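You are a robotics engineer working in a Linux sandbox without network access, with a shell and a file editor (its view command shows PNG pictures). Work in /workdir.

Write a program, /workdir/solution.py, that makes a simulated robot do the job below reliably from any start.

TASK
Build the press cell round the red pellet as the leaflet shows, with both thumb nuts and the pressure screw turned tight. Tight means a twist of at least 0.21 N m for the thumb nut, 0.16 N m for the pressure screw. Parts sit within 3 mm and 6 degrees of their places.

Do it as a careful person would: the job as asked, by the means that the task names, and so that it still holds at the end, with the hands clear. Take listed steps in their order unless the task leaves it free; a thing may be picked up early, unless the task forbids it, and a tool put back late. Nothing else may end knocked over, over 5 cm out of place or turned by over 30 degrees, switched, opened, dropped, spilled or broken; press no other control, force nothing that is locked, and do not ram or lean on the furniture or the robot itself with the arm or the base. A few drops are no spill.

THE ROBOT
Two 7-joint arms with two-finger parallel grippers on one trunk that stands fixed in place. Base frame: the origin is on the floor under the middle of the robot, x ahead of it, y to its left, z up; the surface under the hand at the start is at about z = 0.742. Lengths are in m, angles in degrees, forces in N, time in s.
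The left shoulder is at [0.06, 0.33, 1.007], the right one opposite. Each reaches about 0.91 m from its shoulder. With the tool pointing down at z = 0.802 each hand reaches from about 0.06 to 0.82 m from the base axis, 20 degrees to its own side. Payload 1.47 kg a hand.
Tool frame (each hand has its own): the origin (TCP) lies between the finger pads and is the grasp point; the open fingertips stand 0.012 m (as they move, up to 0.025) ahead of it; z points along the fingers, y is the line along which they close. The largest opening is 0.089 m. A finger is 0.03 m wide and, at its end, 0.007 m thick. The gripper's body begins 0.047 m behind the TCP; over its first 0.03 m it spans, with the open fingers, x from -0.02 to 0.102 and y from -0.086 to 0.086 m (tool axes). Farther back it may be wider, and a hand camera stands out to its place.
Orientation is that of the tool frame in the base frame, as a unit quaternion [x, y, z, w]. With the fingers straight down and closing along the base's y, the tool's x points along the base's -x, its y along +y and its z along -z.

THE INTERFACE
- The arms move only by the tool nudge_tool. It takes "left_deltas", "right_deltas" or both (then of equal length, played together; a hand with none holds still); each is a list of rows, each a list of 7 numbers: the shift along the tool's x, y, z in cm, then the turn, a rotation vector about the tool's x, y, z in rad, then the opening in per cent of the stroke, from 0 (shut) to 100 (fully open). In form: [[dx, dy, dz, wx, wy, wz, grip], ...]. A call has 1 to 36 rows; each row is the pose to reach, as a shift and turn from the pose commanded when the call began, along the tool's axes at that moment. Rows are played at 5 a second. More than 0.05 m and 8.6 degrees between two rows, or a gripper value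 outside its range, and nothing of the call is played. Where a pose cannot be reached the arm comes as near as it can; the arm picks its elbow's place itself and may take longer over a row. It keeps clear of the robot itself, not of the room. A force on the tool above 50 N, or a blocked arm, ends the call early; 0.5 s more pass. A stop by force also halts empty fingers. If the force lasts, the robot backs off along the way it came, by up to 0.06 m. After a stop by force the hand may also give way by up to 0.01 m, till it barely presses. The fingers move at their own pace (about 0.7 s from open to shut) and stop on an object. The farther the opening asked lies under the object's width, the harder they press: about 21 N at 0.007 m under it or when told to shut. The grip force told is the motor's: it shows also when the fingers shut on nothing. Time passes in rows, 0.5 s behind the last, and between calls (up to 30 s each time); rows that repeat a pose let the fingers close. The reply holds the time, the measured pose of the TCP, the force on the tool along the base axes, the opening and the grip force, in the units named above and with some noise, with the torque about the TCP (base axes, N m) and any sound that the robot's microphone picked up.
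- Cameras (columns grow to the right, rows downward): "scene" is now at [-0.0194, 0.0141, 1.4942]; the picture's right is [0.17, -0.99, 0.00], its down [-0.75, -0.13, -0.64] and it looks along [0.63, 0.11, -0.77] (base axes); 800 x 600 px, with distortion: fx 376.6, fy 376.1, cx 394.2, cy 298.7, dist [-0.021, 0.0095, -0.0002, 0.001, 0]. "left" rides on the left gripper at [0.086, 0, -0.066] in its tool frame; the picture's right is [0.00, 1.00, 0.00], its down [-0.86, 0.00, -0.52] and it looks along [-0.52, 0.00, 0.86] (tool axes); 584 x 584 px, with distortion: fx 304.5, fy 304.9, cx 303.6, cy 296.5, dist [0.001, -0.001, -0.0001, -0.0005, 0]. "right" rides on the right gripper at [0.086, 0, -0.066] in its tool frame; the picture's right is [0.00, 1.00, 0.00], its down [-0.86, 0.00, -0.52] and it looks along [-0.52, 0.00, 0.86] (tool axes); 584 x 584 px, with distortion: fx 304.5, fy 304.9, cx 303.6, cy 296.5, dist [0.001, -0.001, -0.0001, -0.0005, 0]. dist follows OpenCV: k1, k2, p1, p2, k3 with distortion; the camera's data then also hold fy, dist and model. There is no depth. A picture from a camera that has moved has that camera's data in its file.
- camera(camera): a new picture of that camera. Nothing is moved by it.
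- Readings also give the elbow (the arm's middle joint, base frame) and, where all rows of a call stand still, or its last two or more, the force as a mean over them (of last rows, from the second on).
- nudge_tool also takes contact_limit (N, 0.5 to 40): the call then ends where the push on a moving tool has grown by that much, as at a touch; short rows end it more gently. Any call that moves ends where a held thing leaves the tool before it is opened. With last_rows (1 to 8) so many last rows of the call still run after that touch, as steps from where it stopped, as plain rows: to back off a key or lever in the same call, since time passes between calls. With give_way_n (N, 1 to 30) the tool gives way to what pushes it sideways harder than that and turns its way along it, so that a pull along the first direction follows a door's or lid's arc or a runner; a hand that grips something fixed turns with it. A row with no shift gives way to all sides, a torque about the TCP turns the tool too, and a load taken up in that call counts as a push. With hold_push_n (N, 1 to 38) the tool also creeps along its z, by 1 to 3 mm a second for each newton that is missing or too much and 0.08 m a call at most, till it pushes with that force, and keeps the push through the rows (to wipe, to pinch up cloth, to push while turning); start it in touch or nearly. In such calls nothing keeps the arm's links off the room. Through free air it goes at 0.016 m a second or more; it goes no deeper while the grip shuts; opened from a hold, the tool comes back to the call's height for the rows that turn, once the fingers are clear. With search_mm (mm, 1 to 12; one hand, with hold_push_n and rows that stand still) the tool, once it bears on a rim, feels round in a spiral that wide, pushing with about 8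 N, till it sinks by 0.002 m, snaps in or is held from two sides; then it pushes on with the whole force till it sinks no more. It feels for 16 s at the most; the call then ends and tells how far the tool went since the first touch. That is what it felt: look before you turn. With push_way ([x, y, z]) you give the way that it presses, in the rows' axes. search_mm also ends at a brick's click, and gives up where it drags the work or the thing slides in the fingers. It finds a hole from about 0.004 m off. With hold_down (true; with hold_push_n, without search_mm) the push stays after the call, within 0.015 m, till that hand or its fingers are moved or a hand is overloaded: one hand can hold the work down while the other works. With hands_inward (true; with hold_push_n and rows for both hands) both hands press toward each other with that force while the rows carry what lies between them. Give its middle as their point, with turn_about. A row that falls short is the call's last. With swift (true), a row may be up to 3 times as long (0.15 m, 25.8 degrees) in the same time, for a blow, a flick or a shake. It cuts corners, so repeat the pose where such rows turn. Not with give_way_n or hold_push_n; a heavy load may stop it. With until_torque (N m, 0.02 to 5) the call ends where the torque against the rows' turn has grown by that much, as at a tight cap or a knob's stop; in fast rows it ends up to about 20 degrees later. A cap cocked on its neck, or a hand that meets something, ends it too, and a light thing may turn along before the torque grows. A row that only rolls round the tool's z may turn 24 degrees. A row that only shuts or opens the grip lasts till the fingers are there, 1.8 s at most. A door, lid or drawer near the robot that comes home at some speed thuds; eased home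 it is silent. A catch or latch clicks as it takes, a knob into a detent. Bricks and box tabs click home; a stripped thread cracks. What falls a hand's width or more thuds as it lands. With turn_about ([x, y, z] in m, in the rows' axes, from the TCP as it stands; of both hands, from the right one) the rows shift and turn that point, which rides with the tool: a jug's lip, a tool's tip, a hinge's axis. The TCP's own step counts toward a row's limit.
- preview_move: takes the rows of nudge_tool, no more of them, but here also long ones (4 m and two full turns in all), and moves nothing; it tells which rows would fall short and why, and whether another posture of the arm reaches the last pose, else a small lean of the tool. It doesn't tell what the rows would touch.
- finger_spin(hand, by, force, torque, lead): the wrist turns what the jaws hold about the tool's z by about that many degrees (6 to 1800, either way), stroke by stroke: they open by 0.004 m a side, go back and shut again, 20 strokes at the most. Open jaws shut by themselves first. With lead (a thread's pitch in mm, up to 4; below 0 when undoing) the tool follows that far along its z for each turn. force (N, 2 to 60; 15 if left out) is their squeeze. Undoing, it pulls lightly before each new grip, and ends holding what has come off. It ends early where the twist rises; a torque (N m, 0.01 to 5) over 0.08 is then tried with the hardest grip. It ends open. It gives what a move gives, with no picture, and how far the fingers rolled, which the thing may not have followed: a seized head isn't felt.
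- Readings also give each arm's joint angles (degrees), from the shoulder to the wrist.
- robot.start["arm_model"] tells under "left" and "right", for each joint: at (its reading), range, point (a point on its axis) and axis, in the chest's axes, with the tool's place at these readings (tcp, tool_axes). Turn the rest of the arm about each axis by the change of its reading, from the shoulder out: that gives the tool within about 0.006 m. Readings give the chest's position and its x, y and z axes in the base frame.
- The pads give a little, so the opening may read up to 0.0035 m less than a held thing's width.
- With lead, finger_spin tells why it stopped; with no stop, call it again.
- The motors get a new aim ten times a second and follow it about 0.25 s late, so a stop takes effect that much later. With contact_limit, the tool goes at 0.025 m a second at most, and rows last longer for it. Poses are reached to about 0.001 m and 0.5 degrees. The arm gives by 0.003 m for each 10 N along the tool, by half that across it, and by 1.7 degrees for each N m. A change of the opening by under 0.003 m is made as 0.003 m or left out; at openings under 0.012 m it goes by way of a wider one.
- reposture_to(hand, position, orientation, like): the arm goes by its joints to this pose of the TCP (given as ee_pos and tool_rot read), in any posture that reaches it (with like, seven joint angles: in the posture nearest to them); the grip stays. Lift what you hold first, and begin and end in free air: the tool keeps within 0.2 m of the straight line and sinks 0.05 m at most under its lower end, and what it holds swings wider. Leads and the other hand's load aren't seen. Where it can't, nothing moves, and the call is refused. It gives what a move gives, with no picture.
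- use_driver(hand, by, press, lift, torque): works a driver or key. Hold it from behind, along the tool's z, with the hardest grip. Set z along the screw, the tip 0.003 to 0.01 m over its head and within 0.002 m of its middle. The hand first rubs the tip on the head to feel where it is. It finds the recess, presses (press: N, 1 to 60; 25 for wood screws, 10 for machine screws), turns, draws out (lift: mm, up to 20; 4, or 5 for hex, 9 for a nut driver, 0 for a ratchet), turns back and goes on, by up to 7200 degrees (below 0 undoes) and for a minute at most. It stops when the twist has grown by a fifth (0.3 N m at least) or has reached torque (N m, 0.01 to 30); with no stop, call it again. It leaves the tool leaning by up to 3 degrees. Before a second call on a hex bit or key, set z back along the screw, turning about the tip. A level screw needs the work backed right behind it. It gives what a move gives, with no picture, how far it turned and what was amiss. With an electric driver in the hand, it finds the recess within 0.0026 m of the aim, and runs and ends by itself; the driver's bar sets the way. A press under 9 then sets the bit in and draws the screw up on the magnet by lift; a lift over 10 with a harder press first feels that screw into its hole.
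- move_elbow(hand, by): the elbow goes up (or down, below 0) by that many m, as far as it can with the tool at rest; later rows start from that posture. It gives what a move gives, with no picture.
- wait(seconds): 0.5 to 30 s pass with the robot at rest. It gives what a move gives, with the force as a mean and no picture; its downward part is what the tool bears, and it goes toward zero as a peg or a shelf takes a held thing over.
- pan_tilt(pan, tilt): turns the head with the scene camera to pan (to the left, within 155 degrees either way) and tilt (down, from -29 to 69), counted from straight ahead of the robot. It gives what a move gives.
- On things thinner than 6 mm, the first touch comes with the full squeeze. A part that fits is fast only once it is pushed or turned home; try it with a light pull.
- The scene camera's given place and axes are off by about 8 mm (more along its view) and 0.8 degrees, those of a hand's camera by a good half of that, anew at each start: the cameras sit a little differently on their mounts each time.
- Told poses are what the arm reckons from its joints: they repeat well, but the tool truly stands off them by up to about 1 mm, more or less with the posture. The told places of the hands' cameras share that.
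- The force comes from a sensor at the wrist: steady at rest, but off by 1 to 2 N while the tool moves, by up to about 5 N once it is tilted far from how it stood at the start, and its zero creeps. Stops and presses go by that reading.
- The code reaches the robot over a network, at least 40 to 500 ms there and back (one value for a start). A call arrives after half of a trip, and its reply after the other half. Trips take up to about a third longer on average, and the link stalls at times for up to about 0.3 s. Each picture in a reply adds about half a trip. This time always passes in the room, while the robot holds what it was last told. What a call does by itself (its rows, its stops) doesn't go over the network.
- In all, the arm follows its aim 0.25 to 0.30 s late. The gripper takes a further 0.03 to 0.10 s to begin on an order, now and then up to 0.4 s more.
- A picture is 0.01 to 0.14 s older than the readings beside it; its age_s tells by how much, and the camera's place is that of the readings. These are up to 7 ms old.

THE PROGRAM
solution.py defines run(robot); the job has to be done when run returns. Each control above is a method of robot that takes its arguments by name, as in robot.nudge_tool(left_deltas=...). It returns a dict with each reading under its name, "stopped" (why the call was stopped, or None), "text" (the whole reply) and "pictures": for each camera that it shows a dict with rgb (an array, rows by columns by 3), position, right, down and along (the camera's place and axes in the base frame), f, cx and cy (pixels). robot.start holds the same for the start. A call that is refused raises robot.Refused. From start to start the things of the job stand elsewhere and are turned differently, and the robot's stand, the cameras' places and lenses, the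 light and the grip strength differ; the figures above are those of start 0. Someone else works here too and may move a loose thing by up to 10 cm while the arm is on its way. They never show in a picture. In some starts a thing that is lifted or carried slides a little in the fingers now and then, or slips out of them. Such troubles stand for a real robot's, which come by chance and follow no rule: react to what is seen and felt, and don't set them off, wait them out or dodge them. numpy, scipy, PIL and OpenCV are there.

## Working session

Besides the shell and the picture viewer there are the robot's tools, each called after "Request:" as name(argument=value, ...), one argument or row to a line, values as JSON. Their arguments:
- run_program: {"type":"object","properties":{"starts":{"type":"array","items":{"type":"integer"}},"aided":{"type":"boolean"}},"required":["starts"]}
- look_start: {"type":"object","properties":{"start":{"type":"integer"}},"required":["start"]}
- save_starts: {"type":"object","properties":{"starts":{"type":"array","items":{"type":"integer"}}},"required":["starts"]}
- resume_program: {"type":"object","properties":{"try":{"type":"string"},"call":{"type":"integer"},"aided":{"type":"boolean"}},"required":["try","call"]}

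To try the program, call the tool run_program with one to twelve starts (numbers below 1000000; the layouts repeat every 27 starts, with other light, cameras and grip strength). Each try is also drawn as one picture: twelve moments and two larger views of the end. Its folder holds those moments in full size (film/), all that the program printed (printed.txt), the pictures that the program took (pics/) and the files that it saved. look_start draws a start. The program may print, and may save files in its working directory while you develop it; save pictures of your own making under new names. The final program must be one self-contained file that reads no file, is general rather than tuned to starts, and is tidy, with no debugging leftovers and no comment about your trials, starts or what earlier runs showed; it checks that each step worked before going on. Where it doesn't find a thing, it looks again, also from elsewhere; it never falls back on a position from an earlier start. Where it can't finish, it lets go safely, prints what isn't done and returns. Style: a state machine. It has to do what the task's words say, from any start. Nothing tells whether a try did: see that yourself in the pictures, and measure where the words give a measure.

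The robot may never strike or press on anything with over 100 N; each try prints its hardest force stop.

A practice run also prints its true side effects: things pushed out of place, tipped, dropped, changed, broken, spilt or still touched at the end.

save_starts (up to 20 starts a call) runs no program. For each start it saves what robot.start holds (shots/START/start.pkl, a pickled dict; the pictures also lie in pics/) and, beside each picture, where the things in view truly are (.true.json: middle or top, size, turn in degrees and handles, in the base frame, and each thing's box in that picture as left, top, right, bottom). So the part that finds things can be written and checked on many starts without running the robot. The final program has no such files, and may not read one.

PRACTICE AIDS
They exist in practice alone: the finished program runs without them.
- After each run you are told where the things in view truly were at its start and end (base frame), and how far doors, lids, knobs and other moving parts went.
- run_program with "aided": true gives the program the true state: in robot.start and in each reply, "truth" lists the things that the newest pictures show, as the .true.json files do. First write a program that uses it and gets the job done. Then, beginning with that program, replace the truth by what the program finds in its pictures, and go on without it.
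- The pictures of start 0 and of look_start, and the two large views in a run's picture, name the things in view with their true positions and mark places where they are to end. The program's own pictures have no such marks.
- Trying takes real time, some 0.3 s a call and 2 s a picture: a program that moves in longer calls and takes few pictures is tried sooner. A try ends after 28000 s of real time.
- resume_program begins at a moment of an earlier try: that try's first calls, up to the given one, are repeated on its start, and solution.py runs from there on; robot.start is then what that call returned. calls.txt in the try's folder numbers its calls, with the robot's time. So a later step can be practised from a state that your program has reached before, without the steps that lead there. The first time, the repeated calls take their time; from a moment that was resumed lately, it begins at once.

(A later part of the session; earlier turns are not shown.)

```bash
cd /workdir; cat dev/p2_parts.py
```

```text
# ------------------------------------------------------------------- the parts

# Colours as (log R/G, log B/G, log G) against the bench mat, each with its tolerance.
WHITE = [((0.29, 0.13, 0.60), (0.14, 0.14, 0.35))]
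STEEL = [((0.29, 0.13, 0.25), (0.14, 0.14, 0.75))]
BLACK = [((0.29, 0.13, -0.80), (0.20, 0.20, 0.55))]
BEIGE = [((0.42, -0.15, 0.18), (0.17, 0.17, 0.45))]
BRASS = [((0.50, -0.60, 0.10), (0.22, 0.40, 0.70)), ((0.30, -0.05, 0.75), (0.14, 0.30, 0.30))]
BLUE = [((-0.08, 0.60, -0.42), (0.30, 0.25, 0.65))]
RED = [((1.10, -0.15, -0.70), (0.45, 0.35, 0.65))]


@dataclass(eq=False)
class Kind:
    name: str
    shape: Shape
    tints: list
    face: tuple  # inner radius, radius and height of the upper face that bears the tint
    span: float  # the width that the jaws take
    grip: float  # where the fingertips go, over the underside
    rest: float = 3.7  # the underside's height over the bench, as it lies ready
    merit: float = 0.25  # how well a picture must match to show it
    below: tuple = ()  # further tubes, which only show when it has tumbled
    reversible: bool = False

    def __post_init__(self):
        tubes = [*self.below, *(self.shape.tubes / MM).round(1)]
        rings = Counter((0, r, z) for _, bore, radius, foot, top in tubes for r in (bore, radius) for z in (foot, top))
        self.solid = Shape(tubes, [ring for ring, count in rings.items() if ring[1] and count == 1])
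        _, _, radius, foot, top = max(self.shape.tubes, key=lambda tube: tube[2] * (tube[4] - tube[3]))
        self.girth, self.waist = 2 * radius, foot + 0.6 * (top - foot)  # where it is taken when it has tumbled
        self.face = np.array(self.face) * MM
        self.span, self.grip, self.rest = self.span * MM, self.grip * MM, self.rest * MM
        self.height = self.shape.tubes[:, 4].max()
        self.round = self.shape.slab is None


POSTS = (-70, 70)
FRAME = Kind("frame",
             Shape([(x, 0, 7, 14.7, 105.7) for x in POSTS] + [(x, 0, 4, 105.7, 133.7) for x in POSTS],
                   [(0, 19, 14.2)] + [(x, 6.8, 105.7) for x in POSTS] + [(x, 3.5, 133.7) for x in POSTS],
                   slab=(90, 36, 0.7, 14.7)),
             STEEL, face=(0, 0, 14.7), span=14.5, grip=70, rest=0)
LOWER_INSULATOR = Kind("white insulator",
                       Shape([(0, 0, 18, 0, 7), (0, 13.5, 18, 7, 12.6)],
                             [(0, 18, 12.6), (0, 13.5, 12.1)], [(0, 18, 0.2)]),
                       WHITE, face=(13.5, 18, 12.6), span=36, grip=5.5)
ANVIL = Kind("steel anvil",
             Shape([(0, 0, 12.9, 0, 10.3), (0, 0, 6.3, 10.3, 26.2)],
                   [(0, 5.6, 26.1), (0, 12.7, 10.1)], [(0, 12.9, 0), (0, 6.4, 11.1)]),
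             STEEL, face=(0, 12.7, 10.5), span=12.7, grip=13.5, merit=0.1)
SLEEVE = Kind("beige sleeve",
              Shape([(0, 7, 17, 0, 3.2), (0, 7, 12.3, 3.2, 32.6)],
                    [(0, 12.3, 32.3), (0, 6.7, 31.8)], [(0, 17, 3.2), (0, 17, 0)]),
              BEIGE, face=(7, 12, 32.6), span=24, grip=14)
JACKET = Kind("blue jacket",
              Shape([(0, 13, 18.9, 0, 22.8)], [(0, 18.9, 22.8), (0, 13, 22)], [(0, 18.8, 0)]),
              BLUE, face=(13, 18.9, 22.8), span=36.7, grip=7, reversible=True)
PELLET = Kind("red pellet", Shape([(0, 0, 6.4, 0, 8.6)], [(0, 6.4, 8.6)], [(0, 6.4, 0.2)]),
              RED, face=(0, 6.4, 8.6), span=12.8, grip=4, reversible=True)
PLUNGER = Kind("brass plunger",
               Shape([(0, 0, 12.9, 18.3, 29.5), (0, 0, 6.3, 0, 18.3)],
                     [(0, 13, 29.2)], [(0, 13, 18.8), (0, 6.2, 0)]),
               BRASS, face=(0, 12.8, 29.2), span=26, grip=18)
UPPER_INSULATOR = Kind("black insulator",
                       Shape([(0, 13.5, 18, 0, 5), (0, 0, 18, 5, 12.6)],
                             [(0, 17.9, 12.3), (0, 8.9, 13.2)], [(0, 17.8, 0)]),
                       BLACK, face=(8.9, 17.9, 12.6), span=36, grip=4.5)
BRIDGE = Kind("blue bridge",
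              Shape([(0, 5, 11, 12, 17.5)],
                    [(0, 11, 17.5), (0, 5.3, 16)] + [(x, 4.6, 11.5) for x in POSTS],
                    slab=(86, 16, 0, 11.8)),
              BLUE, face=(0, 0, 11.8), span=32, grip=2)
WASHER = Kind("washer", Shape([(0, 5, 10.7, 0, 3.6)], [(0, 10.6, 3.6), (0, 5, 3.2)]),
              STEEL, face=(5, 10.6, 3.6), span=21.4, grip=-2.5, rest=10.7, merit=0.1, reversible=True)
PEG = Shape([(0, 0, 7, -7, 0)], [(0, 6.8, 0)], [(0, 7, -7)])  # what a washer lies ready on
NUT = Kind("thumb nut", Shape([(0, 4.6, 13.7, 5, 14.6)], [(0, 13.4, 14.6), (0, 4.6, 14.3)], [(0, 13.7, 5)]),
           BRASS, face=(4.6, 13.4, 14.6), span=27.2, grip=5, below=((0, 4.6, 9, 0, 5),))
SCREW = Kind("pressure screw",
             Shape([(0, 0, 16.6, 36, 49.6), (0, 0, 4.8, 0, 36)], [(0, 16.8, 49.2)], [(0, 16.5, 36)]),
             BLACK, face=(0, 16.5, 49.6), span=33.2, grip=36)


# --------------------------------------------------------------- finding things

def tint(colours):
    logs = np.log(colours + 4)
    return np.stack([logs[..., 0] - logs[..., 1], logs[..., 2] - logs[..., 1], logs[..., 1]], -1)


def mat_tint(pictures):
    colours = np.vstack([picture.smooth[::4, ::4].reshape(-1, 3) for picture in pictures])
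    red, green, blue = colours.T
    return tint(np.median(colours[(green > 1.15 * red) & (green > 1.03 * blue) & (green > 30)], 0))


def likeness(colours, tints, mat):
    seen = tint(colours) - mat
    return np.max([1 / (1 + (((seen - middle) / tolerance) ** 2).sum(-1) ** 2) for middle, tolerance in tints], 0)


def stencil(radius, pitch):
    ticks = np.arange(-int(radius / pitch) - 2, int(radius / pitch) + 3) * pitch
    return np.meshgrid(ticks, ticks)


def weighted_mean(image, weights, pattern=1.0):
    kernel = (pattern * weights / weights.sum()).astype(np.float32)
    return cv2.filter2D(image.astype(np.float32), -1, kernel, borderType=cv2.BORDER_CONSTANT)


def rim_votes(colours, radius, grain, pitch):
    """For each place in a plan view, how much of a circle round it is an edge."""
    x, y = stencil(radius, pitch)
    rim, twice = (1 - np.abs(np.hypot(x, y) - radius) / pitch).clip(0), 2 * np.arctan2(y, x)
    dy, dx = np.gradient(colours, axis=(0, 1))
    xx, yy, xy = (dx * dx).sum(2), (dy * dy).sum(2), (dx * dy).sum(2)
    power = xx + yy + (1.5 * grain) ** 2
    return (weighted_mean((xx - yy) / power, rim, np.cos(twice))
            + weighted_mean(2 * xy / power, rim, np.sin(twice))).clip(0.001)


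def slab_votes(alike, shown, kind, pitch):
    """For each place in a plan view, how well a slab of that colour fits there, and at which yaw."""
    length, width = kind.shape.slab[:2]
    x, y = stencil(np.hypot(length, width) + 0.02, pitch)
    yaws, votes = np.arange(0, 180, 3), []
    for yaw in yaws:
        cos, sin, _ = heading(yaw)
        beyond = np.maximum(np.abs(x * cos + y * sin) - length, np.abs(y * cos - x * sin) - width)
        inside, border = 1.0 * (beyond < 0), 1.0 * ((beyond > 0) & (beyond < 0.014))
        votes.append(weighted_mean(np.where(shown, alike, 0.4), inside) - weighted_mean(alike * shown, border))
    return np.max(votes, 0), yaws[np.argmax(votes, 0)]


def spot(picture, kind, mat, around, reach):
    """Where the picture shows things of this kind near a place and at its height, the likeliest first.

    What lies in line with a known thing is left out.
    """
    pitch, margin = (1.0 * MM, 0.02) if kind.round else (2.5 * MM, 0.1)
    x, y = stencil(reach + margin, pitch)
    foot = np.stack([around[0] + x, around[1] + y, np.full(x.shape, around[2])], -1)
    inner, radius, face_z = kind.face
    eye, sparse = picture.camera.pos, foot[::2, ::2] + face_z * UP
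    sparse = eye + (sparse - eye) * (eye[2] - BENCH_Z) / (eye[2] - sparse[..., 2:])
    shown = picture.shows(sparse.reshape(-1, 3)).reshape(sparse.shape[:2])
    shown = cv2.resize(shown.astype(np.uint8), x.shape, interpolation=cv2.INTER_NEAREST)
    alike = likeness(picture.colours(foot + face_z * UP), kind.tints, mat)
    if kind.round:
        spans = np.hypot(*stencil(radius, pitch))
        rims = [rim_votes(picture.colours(foot + z * UP), r, picture.grain, pitch) for _, r, z in kind.shape.rims]
        votes = np.prod(rims, 0) ** (1 / len(rims)) * weighted_mean(
            alike * shown, 1.0 * ((spans > inner + pitch / 2) & (spans < radius - pitch / 2)))
        yaws, spread, reaches = 0 * x, (4, 4, 0, 0, 0, 0), (3, 2, 1.5)
    else:
        votes, yaws = slab_votes(alike, shown, kind, pitch)
        spread, reaches = (10, 10, 0, 0, 0, 6), (8, 6, 4, 2.5, 1.5)
    found = []
    for _ in range(5):
        best = np.unravel_index(np.argmax(votes), votes.shape)
        if votes[best] < 0.15:
            break
        match = fit([picture], kind.shape, Pose.upright(foot[best], yaws[best]), spread, reaches)
        found.append((votes[best] * match.score * match.share, match.pose))
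        votes[np.hypot(x - x[best], y - y[best]) < margin] = 0
    return [pose for merit, pose in sorted(found, key=lambda entry: -entry[0]) if merit > kind.merit]


def spot_colour(picture, kind, mat, around, reach):
    """Where the picture shows patches of this kind's colour and size near a place, the likeliest first."""
    pitch, radius = 1.5 * MM, kind.girth / 2
    x, y = stencil(reach, pitch)
    plan = np.stack([around[0] + x, around[1] + y, np.full(x.shape, BENCH_Z + TRAY_FLOOR + 0.8 * radius)], -1)
    shown = picture.shows(plan.reshape(-1, 3)).reshape(x.shape)
    alike = likeness(picture.colours(plan), kind.tints[:1], mat) * shown
    spans = np.hypot(*stencil(2.5 * radius, pitch)) / radius
    votes = weighted_mean(alike, 1.0 * (spans < 0.8)) - weighted_mean(alike, 1.0 * (np.abs(spans - 2) < 0.5))
    found = []
    while votes.max() > 0.4 and len(found) < 3:
        best = np.unravel_index(np.argmax(votes), votes.shape)
        found.append(Pose.upright(at_height(plan[best], BENCH_Z + kind.rest)))
        votes[np.hypot(x - x[best], y - y[best]) < 2 * radius] = 0
    return found


def floor_near(pictures, mat, pos, radius):
    """The height of what a part stands on: the bench where the mat shows round it, else a tray."""
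    ring = np.array([at_height(pos, BENCH_Z) + (radius + 0.008) * heading(angle) for angle in range(0, 360, 10)])
    hues = (tint(np.vstack([picture.colours(ring) for picture in pictures])) - mat)[:, :2]
    return BENCH_Z + TRAY_FLOOR * (np.mean(np.abs(hues).max(1) < 0.14) < 0.4)


def measure_loose(pictures, kind, mat, guess):
    """Measures a part that stands near a guessed place: on its rest, on a tray's floor or on the bench."""
    spread = (4, 4, 4, 0, 0, 0 if kind.round else 3)
    drops = {0.0, TRAY_FLOOR - kind.rest, -kind.rest}
    match = max((fit(pictures, kind.shape, Pose(guess.pos + drop * UP, guess.rot), spread, (6, 4, 2.5, 1.5))
                 for drop in drops), key=lambda found: found.score)
    pos = match.pose.pos
    floors = floor_near(pictures, mat, pos, kind.span / 2) + np.array([0.0, kind.rest - TRAY_FLOOR])
    gaps = np.abs(floors - pos[2] - MM)
    if gaps.min() < 4 * MM:
        pos[2] = floors[np.argmin(gaps)]
    return match


def measure_tumbled(pictures, kind, mat, around, standing):
    """The pose of a round part near a place, with its axis in any direction, if that clearly beats the standing one."""
    shape, count = kind.solid, 12
    maps = [picture.edge_maps(count) for picture in pictures]
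    x, y = stencil(0.02, 2 * MM)
    shifts = np.stack([x, y, 0 * x], -1).reshape(-1, 1, 3)
    belt = np.array([kind.waist * UP + 0.4 * kind.girth * heading(angle) for angle in range(0, 360, 30)])

    def best_shift(pose):
        edges = []
        for picture, edge_map in zip(pictures, maps):
            _, pixels, normals, _ = picture.trace(shape, pose)
            pixels = pixels + picture.project(pose.pos + shifts) - picture.project(pose.pos)
            u, v = np.rint(pixels).astype(int).clip(0, np.array(edge_map.shape[:0:-1]) - 1).T
            ways = np.rint(np.arctan2(normals[:, 1], normals[:, 0]) * count / np.pi).astype(int) % count
            edges.append(edge_map[ways[:, None], v, u])
        edges = np.vstack(edges)
        colours = np.array([picture.colours(pose.outer(belt) + shifts) for picture in pictures])
        votes = likeness(colours, kind.tints, mat).mean((0, 2)) * edges.sum(0) / max(len(edges), 40)
        return votes.max(), Pose(pose.pos + shifts[np.argmax(votes), 0], pose.rot)

    guesses = []
    for tilt in (0, 18, 36, 54, 72, 90) + (() if kind.reversible else (108, 144, 180)):
        cos, sin, _ = heading(tilt)
        foot = BENCH_Z + TRAY_FLOOR / 2 - (shape.rings[:, 2] * cos - shape.rings[:, 1] * sin).min()
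        rots = [turn(tilt * heading(angle)) for angle in np.linspace(0, 360, max(1, int(24 * sin)), endpoint=False)]
        found = [best_shift(Pose(at_height(around - kind.waist * rot[:, 2], foot), rot)) for rot in rots]
        guesses += sorted(found, key=lambda guess: -guess[0])[:3]
    poses = [fit(pictures, shape, pose, (6, 6, 6, 20, 20, 0), (6, 4, 3, 2, 1.5)).pose for _, pose in guesses]
    merits = [evidence(pictures, shape, pose) for pose in poses]
    rival = evidence(pictures, shape, fit(pictures, shape, standing, (4, 4, 4, 0, 0, 0)).pose)
    return poses[np.argmax(merits)] if max(merits) > max(12, rival + 70) else None


def measure_seated(pictures, kind, place, rise):
    """Measures a part at its place, or caught higher up on its way there if that fits clearly better."""
    def match(height):
        guess = Pose(place.pos + height * UP, place.rot)
        return fit(pictures, kind.shape, guess, (2, 2, 3, 0, 0, 0 if kind.round else 1))

    seated = match(0.0)
    caught = max(map(match, np.arange(3.5 * MM, rise + 3.5 * MM, 3.5 * MM)), key=lambda found: found.score)
    return caught if caught.score > seated.score + 0.12 else seated


def pellet_share(pictures, mat, place):
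    """How much of the pellet's face shows red at its place, down in the bore, where it has no outline."""
    _, radius, z = PELLET.face
    x, y = stencil(radius, 0.5 * MM)
    points = place.outer(np.stack([x, y, z + 0 * x], -1)[np.hypot(x, y) < radius - MM])
    colours = np.vstack([picture.colours(points)[picture.shows(points)] for picture in pictures])
    return float(np.sum(tint(colours)[:, 0] - mat[0] > 0.85) / max(len(colours), 20))


def measure_held(picture, kind, held):
    """Measures a part in the fingers; it has left the pose that it had only if that fits clearly better."""
    def match(pose, play):
        spread = (0.3, 0.3, play, 0, 0 if kind.round else play, 0)
        return fit([picture], kind.shape, picture.tool @ pose, spread, (3, 2, 1.5))

    pads = Pose.upright([0, 0, tip_ahead(kind.span) - 4 * MM])
    changes = [Pose.upright([0, 0, down * MM]) for down in (-4, -2, 2, 3.5, 5, 6.5, 8, 10, 12)]
    if not kind.round:
        changes += [pads.moved(np.array([0, 0, 0, 0, lean, 0])) @ pads.inverse() for lean in (-12, -8, -4, 4, 8, 12)]
    same = match(held, 1.5)
    other = max((match(change @ held, 1.5) for change in changes), key=lambda found: found.score)
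    return other if other.score > same.score + 0.12 else same


def lean_of(held):
    """How far a held part is turned about the line between the pads."""
    return float(np.degrees(np.arctan2(-held.rot[0, 2], -held.rot[2, 2])))
```

```bash
cd /workdir; cat dev/p3_arm.py
```

```text
# -------------------------------------------------------------------- the arms

DOWN = np.diag([-1.0, 1.0, -1.0])
TRAVEL_Z = 0.935
LOOK_Z = 0.86
BODY_BOXES = np.array([(-22, 22, -80, 80, -150, -47), (0, 104, -18, 18, -150, -47),
                       (-120, 50, -60, 60, -300, -190)]) * MM
CAMERA_TIP = np.array([104, 0, -47]) * MM
FINGERTIPS = np.array([(-15, 0, 24), (15, 0, 24), (0, 0, -20)]) * MM
TRIMS = (np.array(list(product(*[(0, -1, 1, -2, 2)] * 3, *[(0, -1, 1)] * 3)))
         * np.repeat([MM, np.radians(0.5)], 3))
STILL = Pose.upright([0, 0, 0])


class Slipped(Exception):
    """The jaws no longer hold their load."""


def lean_and_yaw(rot):
    """A tool's orientation as a yaw about the vertical, then a lean (a rotation vector)."""
    axis = np.cross(-UP, rot[:, 2])
    sine = np.linalg.norm(axis)
    lean = axis * np.degrees(np.arctan2(sine, -rot[2, 2])) / max(sine, 1e-9)
    return lean, bearing(-turn(-lean) @ rot[:, 0])


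def clearance(tool, width, obstacles):
    """The least level gap between the hand and upright cylinders (x, y, radius, top)."""
    boxes, gap = np.array([*hand_boxes(width), *BODY_BOXES]), np.inf
    for x, y, radius, top in obstacles:
        axis = tool.inner([(x, y, z) for z in np.linspace(BENCH_Z, top, 8)])
        nearest = tool.outer(axis[:, None].clip(boxes[:, 0::2], boxes[:, 1::2]))
        spans = np.hypot(*(nearest[nearest[..., 2] < top + 0.003, :2] - [x, y]).T)
        gap = min(gap, spans.min(initial=np.inf) - radius)
    return gap


class Arm:
    """One arm with its hand and camera.

    The hand's yaw is counted as a swivel from the arm's own direction, where
    the wrist has its stop; moves never turn it through there.
    """
    SPAN = 0.637
    HAND = (0.076, 0.247)  # how far the TCP lies outward of and under the wrist
    SWIVELS = np.arange(30, 331, 3)
    POSTURE = [25, 10, 0, 120, 0, 60, -90]

    def __init__(self, robot, side):
        self.robot, self.side = robot, side
        self.sign = 1 if side == "left" else -1
        self.shoulder = np.array([0.06, 0.33 * self.sign, 1.007])
        self.home = np.array([0.46, 0.33 * self.sign, 0.97])
        self.mount, self.mat, self.opening = CAMERA_MOUNT, None, STROKE
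        self.load = None  # the width of what the jaws hold
        self.note(robot.start)

    def note(self, reply):
        self.reply = reply
        self.pose = Pose(np.array(self.reading("ee_pos")), Rotation.from_quat(self.reading("tool_rot")).as_matrix())
        self.width, self.twist = self.reading("grip_width"), self.reading("ft_torque")[2]
        if self.load and self.width < self.load - 3 * MM:
            self.load = None
            raise Slipped
        return reply

    def reading(self, name):
        return self.reply[f"{self.side}_{name}"]

    @property
    def yaw(self):
        return lean_and_yaw(self.pose.rot)[1]

    def azimuth(self, pos):
        return bearing(pos - self.shoulder)

    def swivel(self, pos, yaw):
        return (yaw - self.azimuth(pos)) % 360

    def sideways(self, pos, swivel=90):
        """A yaw with the camera on the side toward the other arm."""
        return self.azimuth(pos) + self.sign * swivel

    def lean_for(self, pos):
        """The least outward lean, as a rotation vector, with which the hand reaches a place."""
        outward = heading(self.azimuth(pos))
        for degrees in range(30):
            lean = np.cross(outward, UP) * degrees
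            wrist = pos + turn(lean) @ (self.HAND[1] * UP - self.HAND[0] * outward)
            if np.linalg.norm(wrist - self.shoulder) < self.SPAN:
                break
        return lean

    def stance(self, pos, yaw, pitch=0.0):
        """The hand pointing down, or pitched so that its camera rises."""
        return Pose(pos, turn(self.lean_for(pos)) @ turn(UP * yaw) @ DOWN @ turn([0, pitch, 0]))

    def play(self, steps, **options):
        """Plays poses given in the tool's axes; tells why they were stopped, if they were."""
        rows = [[*map(float, 100 * step.pos), *map(float, Rotation.from_matrix(step.rot).as_rotvec()),
                 float(np.clip(100 * self.opening / STROKE, 0, 100))] for step in steps]
        return self.note(self.robot.nudge_tool(**{self.side + "_deltas": rows}, **options))["stopped"]

    def move(self, goal, stride=0.035, **options):
        """Goes straight to a pose, starting and stopping softly."""
        while True:
            ends = []
            for pose in (self.pose, goal):
                lean, yaw = lean_and_yaw(pose.rot)
                ends.append(np.r_[pose.pos, lean, self.swivel(pose.pos, yaw)])
            change = ends[1] - ends[0]
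            angle = np.linalg.norm(change[3:6]) + abs(change[6]) + 150 * apart(goal.pos, self.pose.pos)
            count = int(np.ceil(1.3 * max(np.linalg.norm(change[:3]) / stride, angle / 7.5, 0.1)))
            shares = np.arange(1, count + 1) / count
            shares -= 0.3 * np.sin(2 * np.pi * shares) / (2 * np.pi)
            path = [Pose(at[:3], turn(at[3:6]) @ turn(UP * (at[6] + self.azimuth(at[:3]))) @ DOWN)
                    for at in ends[0] + shares[:36, None] * change]
            stopped = self.play([self.pose.inverse() @ pose for pose in path], **options)
            if stopped or count <= 36 or np.linalg.norm(self.pose.pos - path[-1].pos) > 0.02:
                return stopped

    def settle(self, goal, marks=FINGERTIPS):
        """Goes to a pose, then trims it for the marks (points in the tool's axes) to stand right.

        The arm moves in whole steps along and about the base's axes, so a
        slight lean serves as the fine adjustment.  Tells whether it got there.
        """
        self.move(goal)
        for slack in (0.2 * MM, 0.45 * MM):
            levers = marks @ self.pose.rot.T
            misses = (self.pose.pos + levers - goal.outer(marks)
                      + TRIMS[:, None, :3] + np.cross(TRIMS[:, None, 3:], levers))
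            skews = Rotation.from_matrix(self.pose.rot @ goal.rot.T).as_rotvec() + TRIMS[:, 3:]
            costs = (((misses * [1, 1, 0.3]) ** 2).sum(2).mean(1) + ((0.025 * skews) ** 2).sum(1)
                     + slack ** 2 * TRIMS.any(1))
            trim = TRIMS[np.argmin(costs)]
            if not trim.any():
                break
            local = trim.reshape(2, 3) @ self.pose.rot
            self.play([Pose(local[0], turn(np.degrees(local[1])))] * 2)
        return np.linalg.norm(self.pose.pos - goal.pos) < 2.5 * MM

    def shift(self, by, stride=0.035, **options):
        return self.move(Pose(self.pose.pos + by, self.pose.rot), stride, **options)

    def rise(self, z):
        if z > self.pose.pos[2] + MM:
            self.move(self.stance(at_height(self.pose.pos, z), self.yaw))

    def travel(self, pos, yaw, over=TRAVEL_Z):
        """Goes up, across above everything on the bench, and down."""
        if apart(pos, self.pose.pos) > 0.012:
            self.rise(over)
            self.move(self.stance(at_height(pos, max(over, pos[2])), yaw))
        if np.linalg.norm(pos - self.pose.pos) > 2 * MM or abs(wrapped(yaw - self.yaw)) > 1:
            self.move(self.stance(pos, yaw))

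    def feel(self, by, limit=3.0, pace=1.0 * MM):
        """Moves slowly until it touches something; tells whether it did."""
        count = int(np.clip(np.linalg.norm(by) / pace, 2, 36))
        way = self.pose.rot.T @ by
        return bool(self.play([Pose.upright(way * (i + 1) / count) for i in range(count)], contact_limit=limit))

    def jaws(self, opening):
        self.opening, self.load = min(opening, STROKE), None
        self.play([STILL] * 3)

    def take(self, span):
        """Shuts the jaws; tells whether they hold something of that width."""
        self.jaws(0)
        if abs(self.width - span) < 2.5 * MM:
            self.load = self.width
        return self.load is not None

    def roll(self, degrees, rows):
        self.play([Pose.upright([0, 0, 0], degrees * (i + 1) / rows) for i in range(rows)])

    def spin(self, degrees, torque, pitch):
        """Runs a thread along, stroke by stroke; tells whether the twist rose to the torque, and how far it turned."""
        self.load = None
        reply = self.note(self.robot.finger_spin(hand=self.side, by=float(degrees), force=20, torque=torque,
                                                 lead=float(pitch / MM)))
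        self.opening = self.width
        return "torque asked" in (reply["stopped"] or ""), abs(reply.get("fingers rolled", degrees))

    def look(self):
        shot = self.robot.camera(camera=self.side)["pictures"][self.side]
        return Picture(shot, self.pose.pos, self.width, self.mount)

    def take_posture(self):
        """Goes home in the posture from which the whole bench is reached smoothly."""
        goal = self.stance(self.home, self.sideways(self.home))
        self.note(self.robot.reposture_to(hand=self.side, position=goal.pos.tolist(), like=self.POSTURE,
                                          orientation=Rotation.from_matrix(goal.rot).as_quat().tolist()))

    def park(self):
        aside = self.home + [-0.03, 0.09 * self.sign, 0]
        self.travel(aside, self.sideways(aside))

    def calibrate_camera(self):
        """Tells whether the fingers' outline was found."""
        pictures = []
        for opening in (STROKE, 0.05, 0.02):
            self.jaws(opening)
            pictures.append(self.look())
        self.jaws(STROKE)
        self.mount, share = calibrate(pictures)
        self.mat = mat_tint(pictures)
        return share > 0.65
```

```bash
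cd /workdir; sed -n 1,300p dev/p4_job.py
```

```text
# --------------------------------------------------------------------- the job

@dataclass(eq=False)
class Step:
    """One picture of the leaflet; heights are those of the part's underside over the bench, in mm."""
    kind: Kind
    side: str  # the tray that it comes from
    guide: Kind  # the part that it goes into or over
    entry: float  # where it first meets its guide
    stop: float  # where the hand sets it down
    seat: float  # where it ends
    x: float = 0.0  # its place along the frame
    pitch: float = 0.0
    torque: float = 0.0

    def __post_init__(self):
        for name in ("entry", "stop", "seat", "x", "pitch"):
            setattr(self, name, getattr(self, name) * MM)
        self.inside = self.stop + min(6.5 * MM, 0.45 * (self.entry - self.stop))  # a touch under this is past the rim


LEAFLET = [Step(LOWER_INSULATOR, "left", FRAME, 15, 11.8, 12),
           Step(ANVIL, "left", LOWER_INSULATOR, 25.5, 20.8, 21),
           Step(SLEEVE, "left", ANVIL, 47.5, 32.5, 33),
           Step(JACKET, "left", SLEEVE, 66.5, 36.7, 37),
           Step(PELLET, "left", SLEEVE, 67, 63.5, 48),
           Step(PLUNGER, "left", SLEEVE, 66.5, 57.5, 58),
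           Step(UPPER_INSULATOR, "left", PLUNGER, 88, 82.4, 83),
           Step(BRIDGE, "right", FRAME, 134, 105.7, 106),
           *(Step(WASHER, "right", FRAME, 134, 120.3, 118, x) for x in POSTS),
           *(Step(NUT, "right", FRAME, 134, 128.8, 121.7, x, pitch=1.25, torque=0.21) for x in POSTS),
           Step(SCREW, "right", BRIDGE, 124, 103.4, 98, pitch=1.5, torque=0.16)]
EASIEST_FIRST = [PELLET, JACKET, SLEEVE, LOWER_INSULATOR, UPPER_INSULATOR, PLUNGER, ANVIL,
                 BRIDGE, SCREW, NUT, WASHER]
LOOKOUTS = {"frame": [(0.58, 0.04), (0.50, 0.15), (0.50, -0.08), (0.62, 0.2)],
            "left": [(0.63, 0.31), (0.63, 0.18), (0.63, 0.44), (0.48, 0.3), (0.48, 0.1)],
            "right": [(0.63, -0.18), (0.62, -0.06), (0.63, -0.32), (0.48, -0.25), (0.48, -0.05)]}
# Where a part that meets the rim of its guide is tried next: x and y in mm, yaw in degrees.
OFFSETS = [0.36 * np.sqrt(i) * heading(137.5 * i) for i in range(26)]
TWISTS = [(0, 0, 0.5), (0, 0, -0.5)]
EASY_REACH = 0.665
NEAR_POST = np.array([0.43, 0.0, 0.0])
FAR_EDGE_X = 0.77
FINGER_ROOM = 0.012
MOST_PITCH = 60  # beyond this the wrist comes too near the bench
TOLERANCE = 0.003
MOST_VISITS = 12


class Failure(Exception):
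    pass


class Job:
    """The state machine: each state is a method that returns the next one."""

    def __init__(self, robot):
        self.robot = robot
        self.arms = {side: Arm(robot, side) for side in ("left", "right")}
        self.side = "left"  # the arm at work
        self.todo = list(LEAFLET)
        self.frame = None
        self.fitted = []  # (step, its pose on the frame)
        self.loose = []  # (kind, pose) as last seen
        self.decoys = []  # (kind, place) of what only looks like a part
        self.vacant = []  # flat places that parts were taken from
        self.snags = []  # poses of the tool at which it failed to take the wanted part
        self.upset = False  # whether parts may have tumbled
        self.leads = []  # places where the wanted part may lie
        self.part = None  # where that part lies, or lay
        self.held = None  # its pose in the tool's axes
        self.sight = np.zeros(3)  # how far from that pose the camera showed it before it was lifted
        self.aim = None  # the point of the bench under its place, from its being carried there until it is inspected
        self.slack = []  # threaded parts whose twist stayed too low
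        self.visits = Counter()

    def run(self):
        state = self.prepare
        while state:
            self.visits[state.__name__, len(self.todo)] += 1
            try:
                if self.visits[state.__name__, len(self.todo)] > MOST_VISITS:
                    raise Failure(f"no progress in '{state.__name__}'")
                state = state()
            except Slipped:
                state = self.lost
            except (Failure, self.robot.Refused) as failure:
                state = self.give_up(failure)

    # ---- what is known

    @property
    def step(self):
        return self.todo[0]

    @property
    def arm(self):
        return self.arms[self.side]

    def cell(self):
        """The frame and the parts on it, as (shape, pose)."""
        if self.frame is None:
            return []
        return [(FRAME.shape, self.frame)] + [(step.kind.shape, self.frame @ pose) for step, pose in self.fitted]

    def posts(self):
        return [self.frame.outer([x * MM, 0, 0]) for x in POSTS]

    def frame_is_near(self):
        return (all(apart(post, self.arms["right"].shoulder) < EASY_REACH for post in self.posts())
                and apart(self.frame.pos, self.arms["left"].shoulder) < EASY_REACH)

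    def obstacles(self):
        things = self.cell() + [(kind.shape, pose) for kind, pose in self.loose]
        things += [(PEG, Pose.upright(at_height(at, BENCH_Z + kind.rest))) for kind, at in self.decoys]
        return [(*pose.outer([x, 0, 0])[:2], radius, pose.pos[2] + top)
                for shape, pose in things for x, _, radius, _, top in shape.tubes]

    def room(self, tool, width):
        """How free the hand stands at a pose: of things beside it, of the leaflet and of the wrist's stop."""
        gap = clearance(tool, width, [pillar for pillar in self.obstacles() if apart(pillar, tool.pos) > 0.012])
        overhang = max(0.0, tool.outer(CAMERA_TIP)[0] - FAR_EDGE_X)
        overturn = max(0.0, abs(self.arm.swivel(tool.pos, lean_and_yaw(tool.rot)[1]) - 180) - 155)
        snags = sum(np.prod(np.diag(snag.rot.T @ tool.rot) ** [0, 4, 20])
                    for snag in self.snags if apart(snag.pos, tool.pos) < 0.012)
        return min(gap, 0.03) - overhang - overturn - 0.05 * snags

    def best_yaw(self, pos, width, yaws=None):
        arm = self.arm
        return max(arm.azimuth(pos) + arm.SWIVELS if yaws is None else yaws,
                   key=lambda yaw: self.room(arm.stance(pos, yaw), width) - 2e-5 * abs(wrapped(yaw - arm.sideways(pos))))

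    def use(self, side):
        """Leaves the bench to one arm."""
        self.side = side
        self.arms["right" if side == "left" else "left"].park()

    def use_arm_for(self, place):
        """Changes over to the other arm where the one at work would have to stretch."""
        if apart(place, self.arm.shoulder) > EASY_REACH:
            self.use(min(self.arms, key=lambda side: apart(place, self.arms[side].shoulder)))

    def look(self):
        picture = self.arm.look()
        if self.held is not None:
            picture.covers = [(self.step.kind.shape, picture.tool @ self.held)]
        return picture

    def other_yaw(self, pos, yaw):
        swivel = self.arm.swivel(pos, yaw)
        return yaw + (60 if swivel < 90 or 180 < swivel < 270 else -60)

    def two_views(self, pos, yaw, over=TRAVEL_Z):
        """Two pictures of what lies under a place, from different sides; the hand ends at this yaw."""
        pictures = []
        for angle in (self.other_yaw(pos, yaw), yaw):
            self.arm.travel(pos, angle, over)
            pictures.append(self.look())
        return pictures

    def measure_frame(self, pictures, guess):
        """Takes the frame's place from the pictures; tells whether they show it near the guess."""
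        guess = Pose(at_height(guess.pos, BENCH_Z), guess.rot)
        on_it = [(step.kind.shape, guess @ pose) for step, pose in self.fitted]
        match = fit([picture.behind(on_it) for picture in pictures], FRAME.shape, guess,
                    (4, 4, 0.5, 0, 0, 3), (8, 5, 3, 2, 1.5))
        if match.score > 0.35:
            self.frame = match.pose
        return match.score > 0.35

    # ---- getting ready

    def prepare(self):
        for arm in self.arms.values():
            arm.take_posture()
        for arm in self.arms.values():
            for swivel in (90, 50, 130):
                arm.travel(arm.home, arm.sideways(arm.home, swivel))
                if arm.calibrate_camera():
                    break
            else:
                raise Failure(f"the {arm.side} camera does not show the fingers")
        self.use("left")
        return self.find_frame

    def find_frame(self):
        """Looks for the frame, or for the bridge once that covers it."""
        arm, known = self.arm, [] if self.frame is None else [self.frame]
        kind, z = next(((BRIDGE, step.seat) for step, _ in self.fitted if step.kind is BRIDGE), (FRAME, 0.0))
        for lookout in [pose.pos for pose in known] + LOOKOUTS["frame"]:
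            pos = at_height(lookout, 0.98 + z / 2)
            arm.travel(pos, arm.sideways(pos), pos[2])
            for guess in spot(self.look(), kind, arm.mat, at_height(pos, BENCH_Z + z), 0.2)[:1] + known:
                if self.frame is not None and abs(wrapped(guess.yaw - self.frame.yaw)) > 90:
                    guess = guess @ Pose.upright([0, 0, 0], 180)
                pos = at_height(guess.pos, self.headroom())
                if self.measure_frame(self.two_views(pos, arm.sideways(pos), pos[2]), guess):
                    if self.held is not None:
                        return self.carry if self.frame_is_near() else self.set_down
                    if self.aim is not None:
                        return self.inspect
                    return self.find_part if self.frame_is_near() else self.draw_frame
            known = []
        return self.find_frame

    def draw_frame(self):
        """Slides the frame, by one post, to where both arms reach all of it."""
        arm, post = min(((arm, post) for arm in self.arms.values() for post in self.posts()),
                        key=lambda pair: pair[1][0] + 5 * max(0.0, apart(pair[1], pair[0].shoulder) - 0.69))
        self.use(arm.side)
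        along = self.frame.inner(post)
        hold = at_height(post, BENCH_Z + FRAME.grip + tip_ahead(FRAME.span))
        yaw = self.best_yaw(hold, 0.05)
        arm.opening = 0.05
        arm.travel(at_height(hold, TRAVEL_Z), yaw)
        if not self.measure_frame([self.look()], self.frame):
            return self.find_frame
        hold = at_height(self.frame.outer(along), hold[2])
        arm.settle(arm.stance(at_height(hold, 0.91), yaw))
        if not arm.feel(hold - arm.pose.pos, 5) and arm.take(FRAME.span):
            corner = np.array([min(hold[0], NEAR_POST[0]), hold[1], hold[2] + 1.5 * MM])
            for goal in (corner, at_height(NEAR_POST, corner[2])):
                arm.move(arm.stance(goal, yaw), 0.008)
            arm.shift(-1.5 * MM * UP)
        arm.jaws(0.05)
        self.frame = Pose(self.frame.pos + at_height(arm.pose.pos - hold, 0), self.frame.rot)
        arm.rise(TRAVEL_Z)
        return self.find_frame

    # ---- fetching a part

    def find_part(self):
        if not self.todo:
            return self.withdraw
        kind = self.step.kind
        self.use(self.step.side)
        wanted = Counter(step.kind for step in self.todo if step.side == self.step.side)
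        last_seen = [pose.pos for other, pose in self.loose if other is kind]
        for lookout in self.leads + last_seen[:1] + LOOKOUTS[self.step.side]:
            pos = at_height(lookout, TRAVEL_Z)
            arm = self.arm
            arm.opening = STROKE
            arm.travel(pos, arm.sideways(pos, 60))
            picture = self.look().behind(self.cell())
            seen = []
            for other in (other for other in EASIEST_FIRST if wanted[other]):
                poses = spot(picture, other, arm.mat, at_height(pos, BENCH_Z + other.rest), 0.17)
                if self.upset and other is kind and kind.round and kind.tints is not STEEL:
                    poses += spot_colour(picture, kind, arm.mat, pos, 0.17)
                poses = [pose for pose in poses if pose.pos[0] < FAR_EDGE_X + 0.05
                         and not any(decoy is other and apart(pose.pos, at) < 0.008 for decoy, at in self.decoys)]
                for pose in poses[:wanted[other]]:
                    seen.append((other, pose))
                    picture.covers.append((other.shape, pose))
            self.loose = seen + [entry for entry in self.loose if entry[0] not in dict(seen) and entry[0] is not kind]
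            found = [pose for other, pose in seen if other is kind]
            if found:
                self.part = found[0]
                self.use_arm_for(self.part.pos)
                return self.grasp
        self.decoys, self.upset = [], True
        return self.inspect

    def grasp(self):
        arm, kind = self.arm, self.step.kind
        opening, reach = kind.span + FINGER_ROOM, kind.grip + tip_ahead(kind.span)
        yaws = None if kind.round else [self.part.yaw, self.part.yaw + 180]
        yaw = self.best_yaw(self.part.pos + reach * UP, opening, yaws)
        by_frame = any(apart(self.part.pos, post) < 0.085 for post in self.posts())
        pictures = self.two_views(at_height(self.part.pos, 0.9 if by_frame else LOOK_Z), yaw)
        pictures = [picture.behind(self.cell()) for picture in pictures]
        match = measure_loose(pictures, kind, arm.mat, self.part)
        if kind is WASHER and fit(pictures, PEG, self.part, (4, 4, 4, 0, 0, 0)).score > max(0.3, 0.7 * match.score):
            return self.dismiss
        tumbled = self.upset and kind.round and measure_tumbled(pictures, kind, arm.mat, self.part.pos, match.pose)
        if tumbled and tumbled.tilt > 8:
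            self.part = tumbled
            return self.grasp_tumbled
        if tumbled:
            match = measure_loose(pictures, kind, arm.mat, Pose.upright(tumbled.pos))
        if match.score < 0.25:
            return self.dismiss
        if not kind.round:
            yaw += wrapped(match.pose.yaw - yaw, 180)
        self.part = Pose.upright(match.pose.pos, yaw)
        tool = Pose(self.part.pos + reach * UP, arm.stance(at_height(self.part.pos, BENCH_Z + 0.085), yaw).rot)
        return self.lift if self.close_on(tool, kind.span, kind.height - kind.grip, 4 * MM) else self.find_part

    def dismiss(self):
        """Notes that what was looked at is not the wanted part."""
        self.decoys.append((self.step.kind, self.part.pos))
        return self.find_part

    def grasp_tumbled(self):
        """Takes a tumbled part; best across its axis, with the camera on the side of its top."""
        arm, kind, tilt = self.arm, self.step.kind, self.part.tilt
        waist, along = self.part.outer(kind.waist * UP), bearing(-self.part.rot[:, 2])
        self.forget(waist)
```

```bash
cd /workdir; sed -n 300,600p dev/p4_job.py
```

```text
        self.forget(waist)
        forward = np.clip(MOST_PITCH - tilt, -15, 0) * (apart(waist, arm.shoulder) < arm.SPAN)
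        choices = []
        for skew, pitch in product(range(-180, 180, 5), {forward, 0.0}):
            rot = arm.stance(waist + 0.06 * UP, along + skew, pitch).rot
            tool = Pose(waist + (7 * MM - tip_ahead(kind.girth)) * rot[:, 2], rot)
            back, aside, _ = heading(tilt)[1] * (heading(skew) - heading(0))
            cost = 0.06 * aside ** 2 - 0.01 * back + 1e-4 * pitch
            choices.append((min(self.room(tool, kind.girth + FINGER_ROOM), 0.01) - cost, skew, tool))
        _, skew, tool = max(choices, key=lambda choice: choice[0])
        arm.travel(at_height(waist, max(LOOK_Z, arm.pose.pos[2])), along + skew)
        if not self.close_on(tool, kind.girth, kind.girth / 2 + 7 * MM, (12 if tilt > 150 else 8) * MM):
            return self.find_part
        rot = turn(UP * wrapped(skew, 180)) @ self.part.rot  # the pads square it as they close
        self.held = arm.pose.inverse() @ Pose(waist - kind.waist * rot[:, 2], rot)
        arm.shift(0.03 * UP, 0.01)
        return self.set_down

    def close_on(self, tool, span, depth, slack):
        """Lowers the open jaws round a part that reaches so deep between them; tells whether they then hold it."""
        arm, above = self.arm, (depth + 8 * MM) * UP
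        hover = Pose(tool.pos + above, tool.rot)
        opening = span + FINGER_ROOM / (2 if any(apart(snag.pos, tool.pos) < 0.012 for snag in self.snags) else 1)
        arm.opening = opening
        if not arm.move(hover, contact_limit=10) and arm.settle(hover):
            if not arm.feel(-above, pace=1.5 * MM):
                arm.settle(tool)
            if arm.pose.pos[2] < tool.pos[2] + slack and arm.take(span):
                return True
            arm.jaws(opening)
        self.snags.append(tool)
        arm.shift(above)
        arm.rise(LOOK_Z)
        return False

    def forget(self, place):
        """Strikes the part at this place off the obstacles; it is looked for there if it gets lost."""
        self.loose = [entry for entry in self.loose if apart(entry[1].pos, place) > 0.025]
        self.leads = [place]

    def lift(self):
        arm, kind = self.arm, self.step.kind
        held = arm.pose.inverse() @ self.part
        self.held = Pose(held.pos * [1, 0, 1], turn([0, lean_of(held), 0]) @ DOWN)
        picture = arm.look()
        match = measure_held(picture, kind, self.held)
        sight = picture.tool.inner(match.pose.pos) - self.held.pos
        self.sight = sight.clip(-2.5 * MM, 2.5 * MM) * (match.score > 0.25)
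        self.forget(self.part.pos)
        if kind not in (PLUNGER, WASHER, SCREW):
            self.vacant.append(self.part.pos)
        arm.shift(0.03 * UP, 0.01)
        if self.part.pos[2] > BENCH_Z + 2 * TRAY_FLOOR and kind is WASHER:
            self.decoys.append((kind, self.part.pos))
        return self.carry

    def see_hold(self, picture):
        """Measures anew how the part sits in the fingers; tells whether it has slid."""
        match = measure_held(picture.bare(), self.step.kind, Pose(self.held.pos + self.sight, self.held.rot))
        held = picture.tool.inverse() @ match.pose
        held.pos -= self.sight
        slid = match.score > 0.25 and (abs(held.pos[2] - self.held.pos[2]) > 1.3 * MM
                                       or abs(lean_of(held) - lean_of(self.held)) > 3)
        if slid:
            self.held = held
        return slid

    def lost(self):
        """Gets clear of a part that has slipped out, and lets it come to rest."""
        arm = self.arm
        self.held, self.upset, self.leads = None, True, [arm.pose.pos] + self.leads
        arm.rise(TRAVEL_Z)
        arm.jaws(STROKE)
        self.robot.wait(seconds=3)
        return self.find_part if self.aim is None else self.inspect

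    def resting_stance(self):
        """Where the tool stands the held part, as upright as it can turn it, on a place that has room for the hand."""
        arm, kind = self.arm, self.step.kind
        if not kind.round:
            return self.part @ self.held.inverse()
        pitch = np.clip(-lean_of(self.held), -15, MOST_PITCH)
        places = [place for place in self.vacant if apart(place, arm.shoulder) < 0.73]
        choices = []
        for place in places or [at_height(self.part.pos, BENCH_Z + TRAY_FLOOR)]:
            for rank, swivel in enumerate((180, 160, 200, 140, 220) if pitch > 5 else (110, 250, 70, 290)):
                rot = arm.stance(place + 0.04 * UP, arm.azimuth(place) + swivel, pitch).rot
                waist, foot = rot @ self.held.outer(kind.waist * UP), rot @ self.held.pos
                tool = Pose(place - at_height(waist, min(foot[2], -0.025)), rot)
                room = clearance(tool, arm.width + FINGER_ROOM, self.obstacles())
                choices.append((min(room, 0.015) - 0.03 * apart(place, arm.shoulder) - 3e-4 * rank, tool))
        return max(choices, key=lambda choice: choice[0])[1]

    def set_down(self):
        """Puts the part down, to take it anew."""
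        arm, kind, tool, over = self.arm, self.step.kind, self.resting_stance(), self.headroom()
        arm.travel(at_height(tool.pos, over), lean_and_yaw(tool.rot)[1], over)
        arm.move(Pose(at_height(tool.pos, over), tool.rot))
        arm.settle(Pose(tool.pos + 0.015 * UP, tool.rot))
        arm.feel(-0.036 * UP)
        self.leads = [(arm.pose @ self.held).outer(kind.waist * UP)]
        self.held, self.aim, self.upset = None, None, True
        arm.jaws(arm.width + FINGER_ROOM)
        arm.shift((kind.height + 0.01) * UP, 0.015)
        arm.move(Pose(at_height(arm.pose.pos, TRAVEL_Z), arm.pose.rot))
        arm.move(arm.stance(arm.pose.pos, arm.yaw))
        return self.find_part if self.frame_is_near() else self.draw_frame

    # ---- fitting it

    def headroom(self):
        """A height at which the hand, with what it holds, passes over the cell."""
        return TRAVEL_Z if self.held is None else max(TRAVEL_Z, BENCH_Z + FRAME.height + self.held.pos[2] + 0.025)

    def carry(self):
        """Takes the part over its place, and measures that place from close by."""
        arm, step, kind = self.arm, self.step, self.step.kind
        place = self.frame.outer([step.x, 0, step.stop + self.held.pos[2]])
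        yaws = None if kind.round else [self.frame.yaw, self.frame.yaw + 180]
        yaw = self.best_yaw(place, kind.span + FINGER_ROOM, yaws)
        over = self.headroom()
        arm.travel(at_height(place, over), self.other_yaw(place, yaw), over)
        picture = self.look()
        self.see_hold(picture)
        if not self.measure_frame([picture], self.frame):
            return self.find_frame
        hover = max(LOOK_Z, BENCH_Z + step.entry + self.held.pos[2] + 0.035)
        pictures = self.two_views(at_height(self.frame.outer([step.x, 0, 0]), hover), yaw, over)
        self.see_hold(pictures[-1])
        if not self.measure_frame(pictures, self.frame):
            return self.find_frame
        axis = self.frame.outer([step.x, 0, 0])
        for guide in (cover for cover in self.cell()[1:] if cover[0] is step.guide.shape):
            others = [cover for cover in self.cell()[1:] if cover[0] is not guide[0]]
            match = fit([picture.behind(others) for picture in pictures], *guide, (2, 2, 1, 0, 0, 0))
            axis = (match.pose if match.score > 0.25 else guide[1]).pos
        if not kind.round:
            yaw += wrapped(self.frame.yaw - yaw, 180)
        self.aim = Pose.upright(at_height(axis, BENCH_Z), yaw)
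        return self.seat

    def height(self):
        """That of the held part's underside over the bench."""
        return (self.arm.pose @ self.held).pos[2] - BENCH_Z

    def seat(self):
        """Lowers the part by touch; where it meets a rim, lifts it and tries a little aside."""
        arm, step, kind = self.arm, self.step, self.step.kind
        first_round = self.visits["seat", len(self.todo)] % 2
        offsets = OFFSETS[:1] + ([] if kind.round else TWISTS) + OFFSETS[1:]
        marks = [(0, 0, 0)] if kind.round else [(x * MM, 0, 0) for x in POSTS]
        for x, y, twist in offsets[:10] if first_round else offsets:
            start = Pose.upright([x * MM, y * MM, step.entry + 4 * MM], twist)
            arm.settle(self.aim @ start @ self.held.inverse(), self.held.outer(marks))
            touched = arm.feel((step.stop - 4 * MM - self.height()) * UP, 3 if kind.round else 2)
            if step.stop + 2.5 * MM < self.height() < step.entry - 5 * MM:
                touched = arm.feel((step.stop - 4 * MM - self.height()) * UP, 6)
            if touched and self.height() < step.inside:
                return self.start_thread if step.torque else self.centre
            arm.shift((step.entry + 5 * MM - self.height()) * UP, 0.006)
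            if self.see_hold(self.look()) or not touched:
                return self.carry
        return self.carry if first_round else self.set_down

    def centre(self):
        """Slides a part of the stack onto the frame's axis, so that the plays of the parts do not add up."""
        arm, step = self.arm, self.step
        if step.kind.round and step.kind is not PELLET and not step.x:
            part = Pose.upright(at_height(self.frame.pos, BENCH_Z + self.height() + 0.5 * MM), self.aim.yaw)
            if apart(part.pos, (arm.pose @ self.held).pos) > 0.4 * MM:
                arm.settle(part @ self.held.inverse(), self.held.pos[None])
        return self.release

    def knob_grip(self, yaw):
        """Where the tool stands to turn the threaded part."""
        kind = self.step.kind
        return self.arm.stance(self.part.pos + (kind.grip + tip_ahead(kind.span)) * UP, yaw)

    def start_thread(self):
        self.part = Pose.upright(at_height((self.arm.pose @ self.held).pos, BENCH_Z + self.step.stop))
        self.held = None
        return self.run_down

    def regrip(self):
        """Puts the open jaws round a threaded part that still stands too high."""
        arm = self.arm
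        arm.opening = self.step.kind.span + FINGER_ROOM
        tool = self.knob_grip(arm.yaw)
        arm.settle(Pose(tool.pos + 0.02 * UP, tool.rot))
        return self.release if arm.feel(-0.02 * UP) else self.run_down

    def run_down(self):
        """Spins the part down its thread until the twist rises."""
        arm, step = self.arm, self.step
        ahead, snug = 360 * (self.part.pos[2] - BENCH_Z - step.seat) / step.pitch, False
        while ahead > -1440 and not snug:
            snug, rolled = arm.spin(np.clip(ahead + 270, 360, 1080), 1.35 * step.torque, step.pitch)
            ahead -= max(rolled, 90)
            self.part.pos[2] = BENCH_Z + step.seat + max(ahead, 0) * step.pitch / 360
            arm.settle(self.knob_grip(arm.yaw))
        return self.tighten

    def tighten(self):
        """Turns on in small steps until the wrist, at rest, reads more than the twist asked for."""
        arm, step = self.arm, self.step
        best = 0.0
        for _ in range(5):
            arm.jaws(step.kind.span + FINGER_ROOM)
            arm.settle(self.knob_grip(arm.azimuth(self.part.pos) + 240))
            zero = arm.twist
            if not arm.take(step.kind.span):
                break
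            for _ in range(10):
                arm.roll(2.5, 2)
                best = max(best, arm.twist - zero)
                if best > 1.25 * step.torque:
                    return self.release
            if best < step.torque / 2:
                return self.run_down
            arm.roll(140, 6)
        if best < step.torque:
            self.slack.append(f"the {step.kind.name} holds a twist of only {best:.2f} N m")
        return self.release

    def release(self):
        arm, step = self.arm, self.step
        self.held = None
        arm.jaws(step.kind.span + FINGER_ROOM)
        arm.shift((step.entry - step.stop + step.kind.height - step.kind.grip + 0.005) * UP, 0.015)
        return self.inspect

    def inspect(self):
        """Looks whether the part sits at its place; if it does not, it is worked on again or searched for."""
        arm, step, kind = self.arm, self.step, self.step.kind
        pos = self.frame.outer([step.x, 0, max(LOOK_Z - BENCH_Z, step.entry + kind.height + 0.048)])
        arm.opening = 0.07
        pictures = self.two_views(pos, self.best_yaw(pos, 0.07) if self.aim is None else self.aim.yaw)
        self.aim = Pose.upright(at_height(pos, BENCH_Z), arm.yaw)
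        seat = Pose.upright([step.x, 0, step.seat])
        if not self.measure_frame([picture.behind([(kind.shape, self.frame @ seat)]) for picture in pictures], self.frame):
            return self.find_frame
        place, pictures = self.frame @ seat, [picture.behind(self.cell()) for picture in pictures]
        if kind is PELLET:
            match = Match(place, pellet_share(pictures, arm.mat, place), 1.0)
        else:
            match = measure_seated(pictures, kind, place, step.entry - step.seat)
        self.part, miss = match.pose, place.inner(match.pose.pos)
        if match.score < 0.25:
            self.aim = None
            return self.find_part
        if step.torque and miss[2] > TOLERANCE:
            return self.regrip
        self.aim = None
        if not step.torque and np.linalg.norm(miss) > TOLERANCE:
            return self.grasp
        self.fitted.append((self.todo.pop(0), self.frame.inverse() @ match.pose))
        self.leads, self.snags = [], []
        return self.find_part

    # ---- the end

    def withdraw(self):
        for arm in self.arms.values():
            arm.park()
        for fault in self.slack:
            print("Not done:", fault)

    def give_up(self, failure):
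        print("Stopped:", failure)
        print("Not done:", ", ".join(step.kind.name for step in self.todo))
        with suppress(Slipped, self.robot.Refused):
            if self.held is not None:
                self.set_down()
        with suppress(self.robot.Refused):
            self.arm.jaws(self.arm.width + FINGER_ROOM)
            self.withdraw()


def run(robot):
    Job(robot).run()
```

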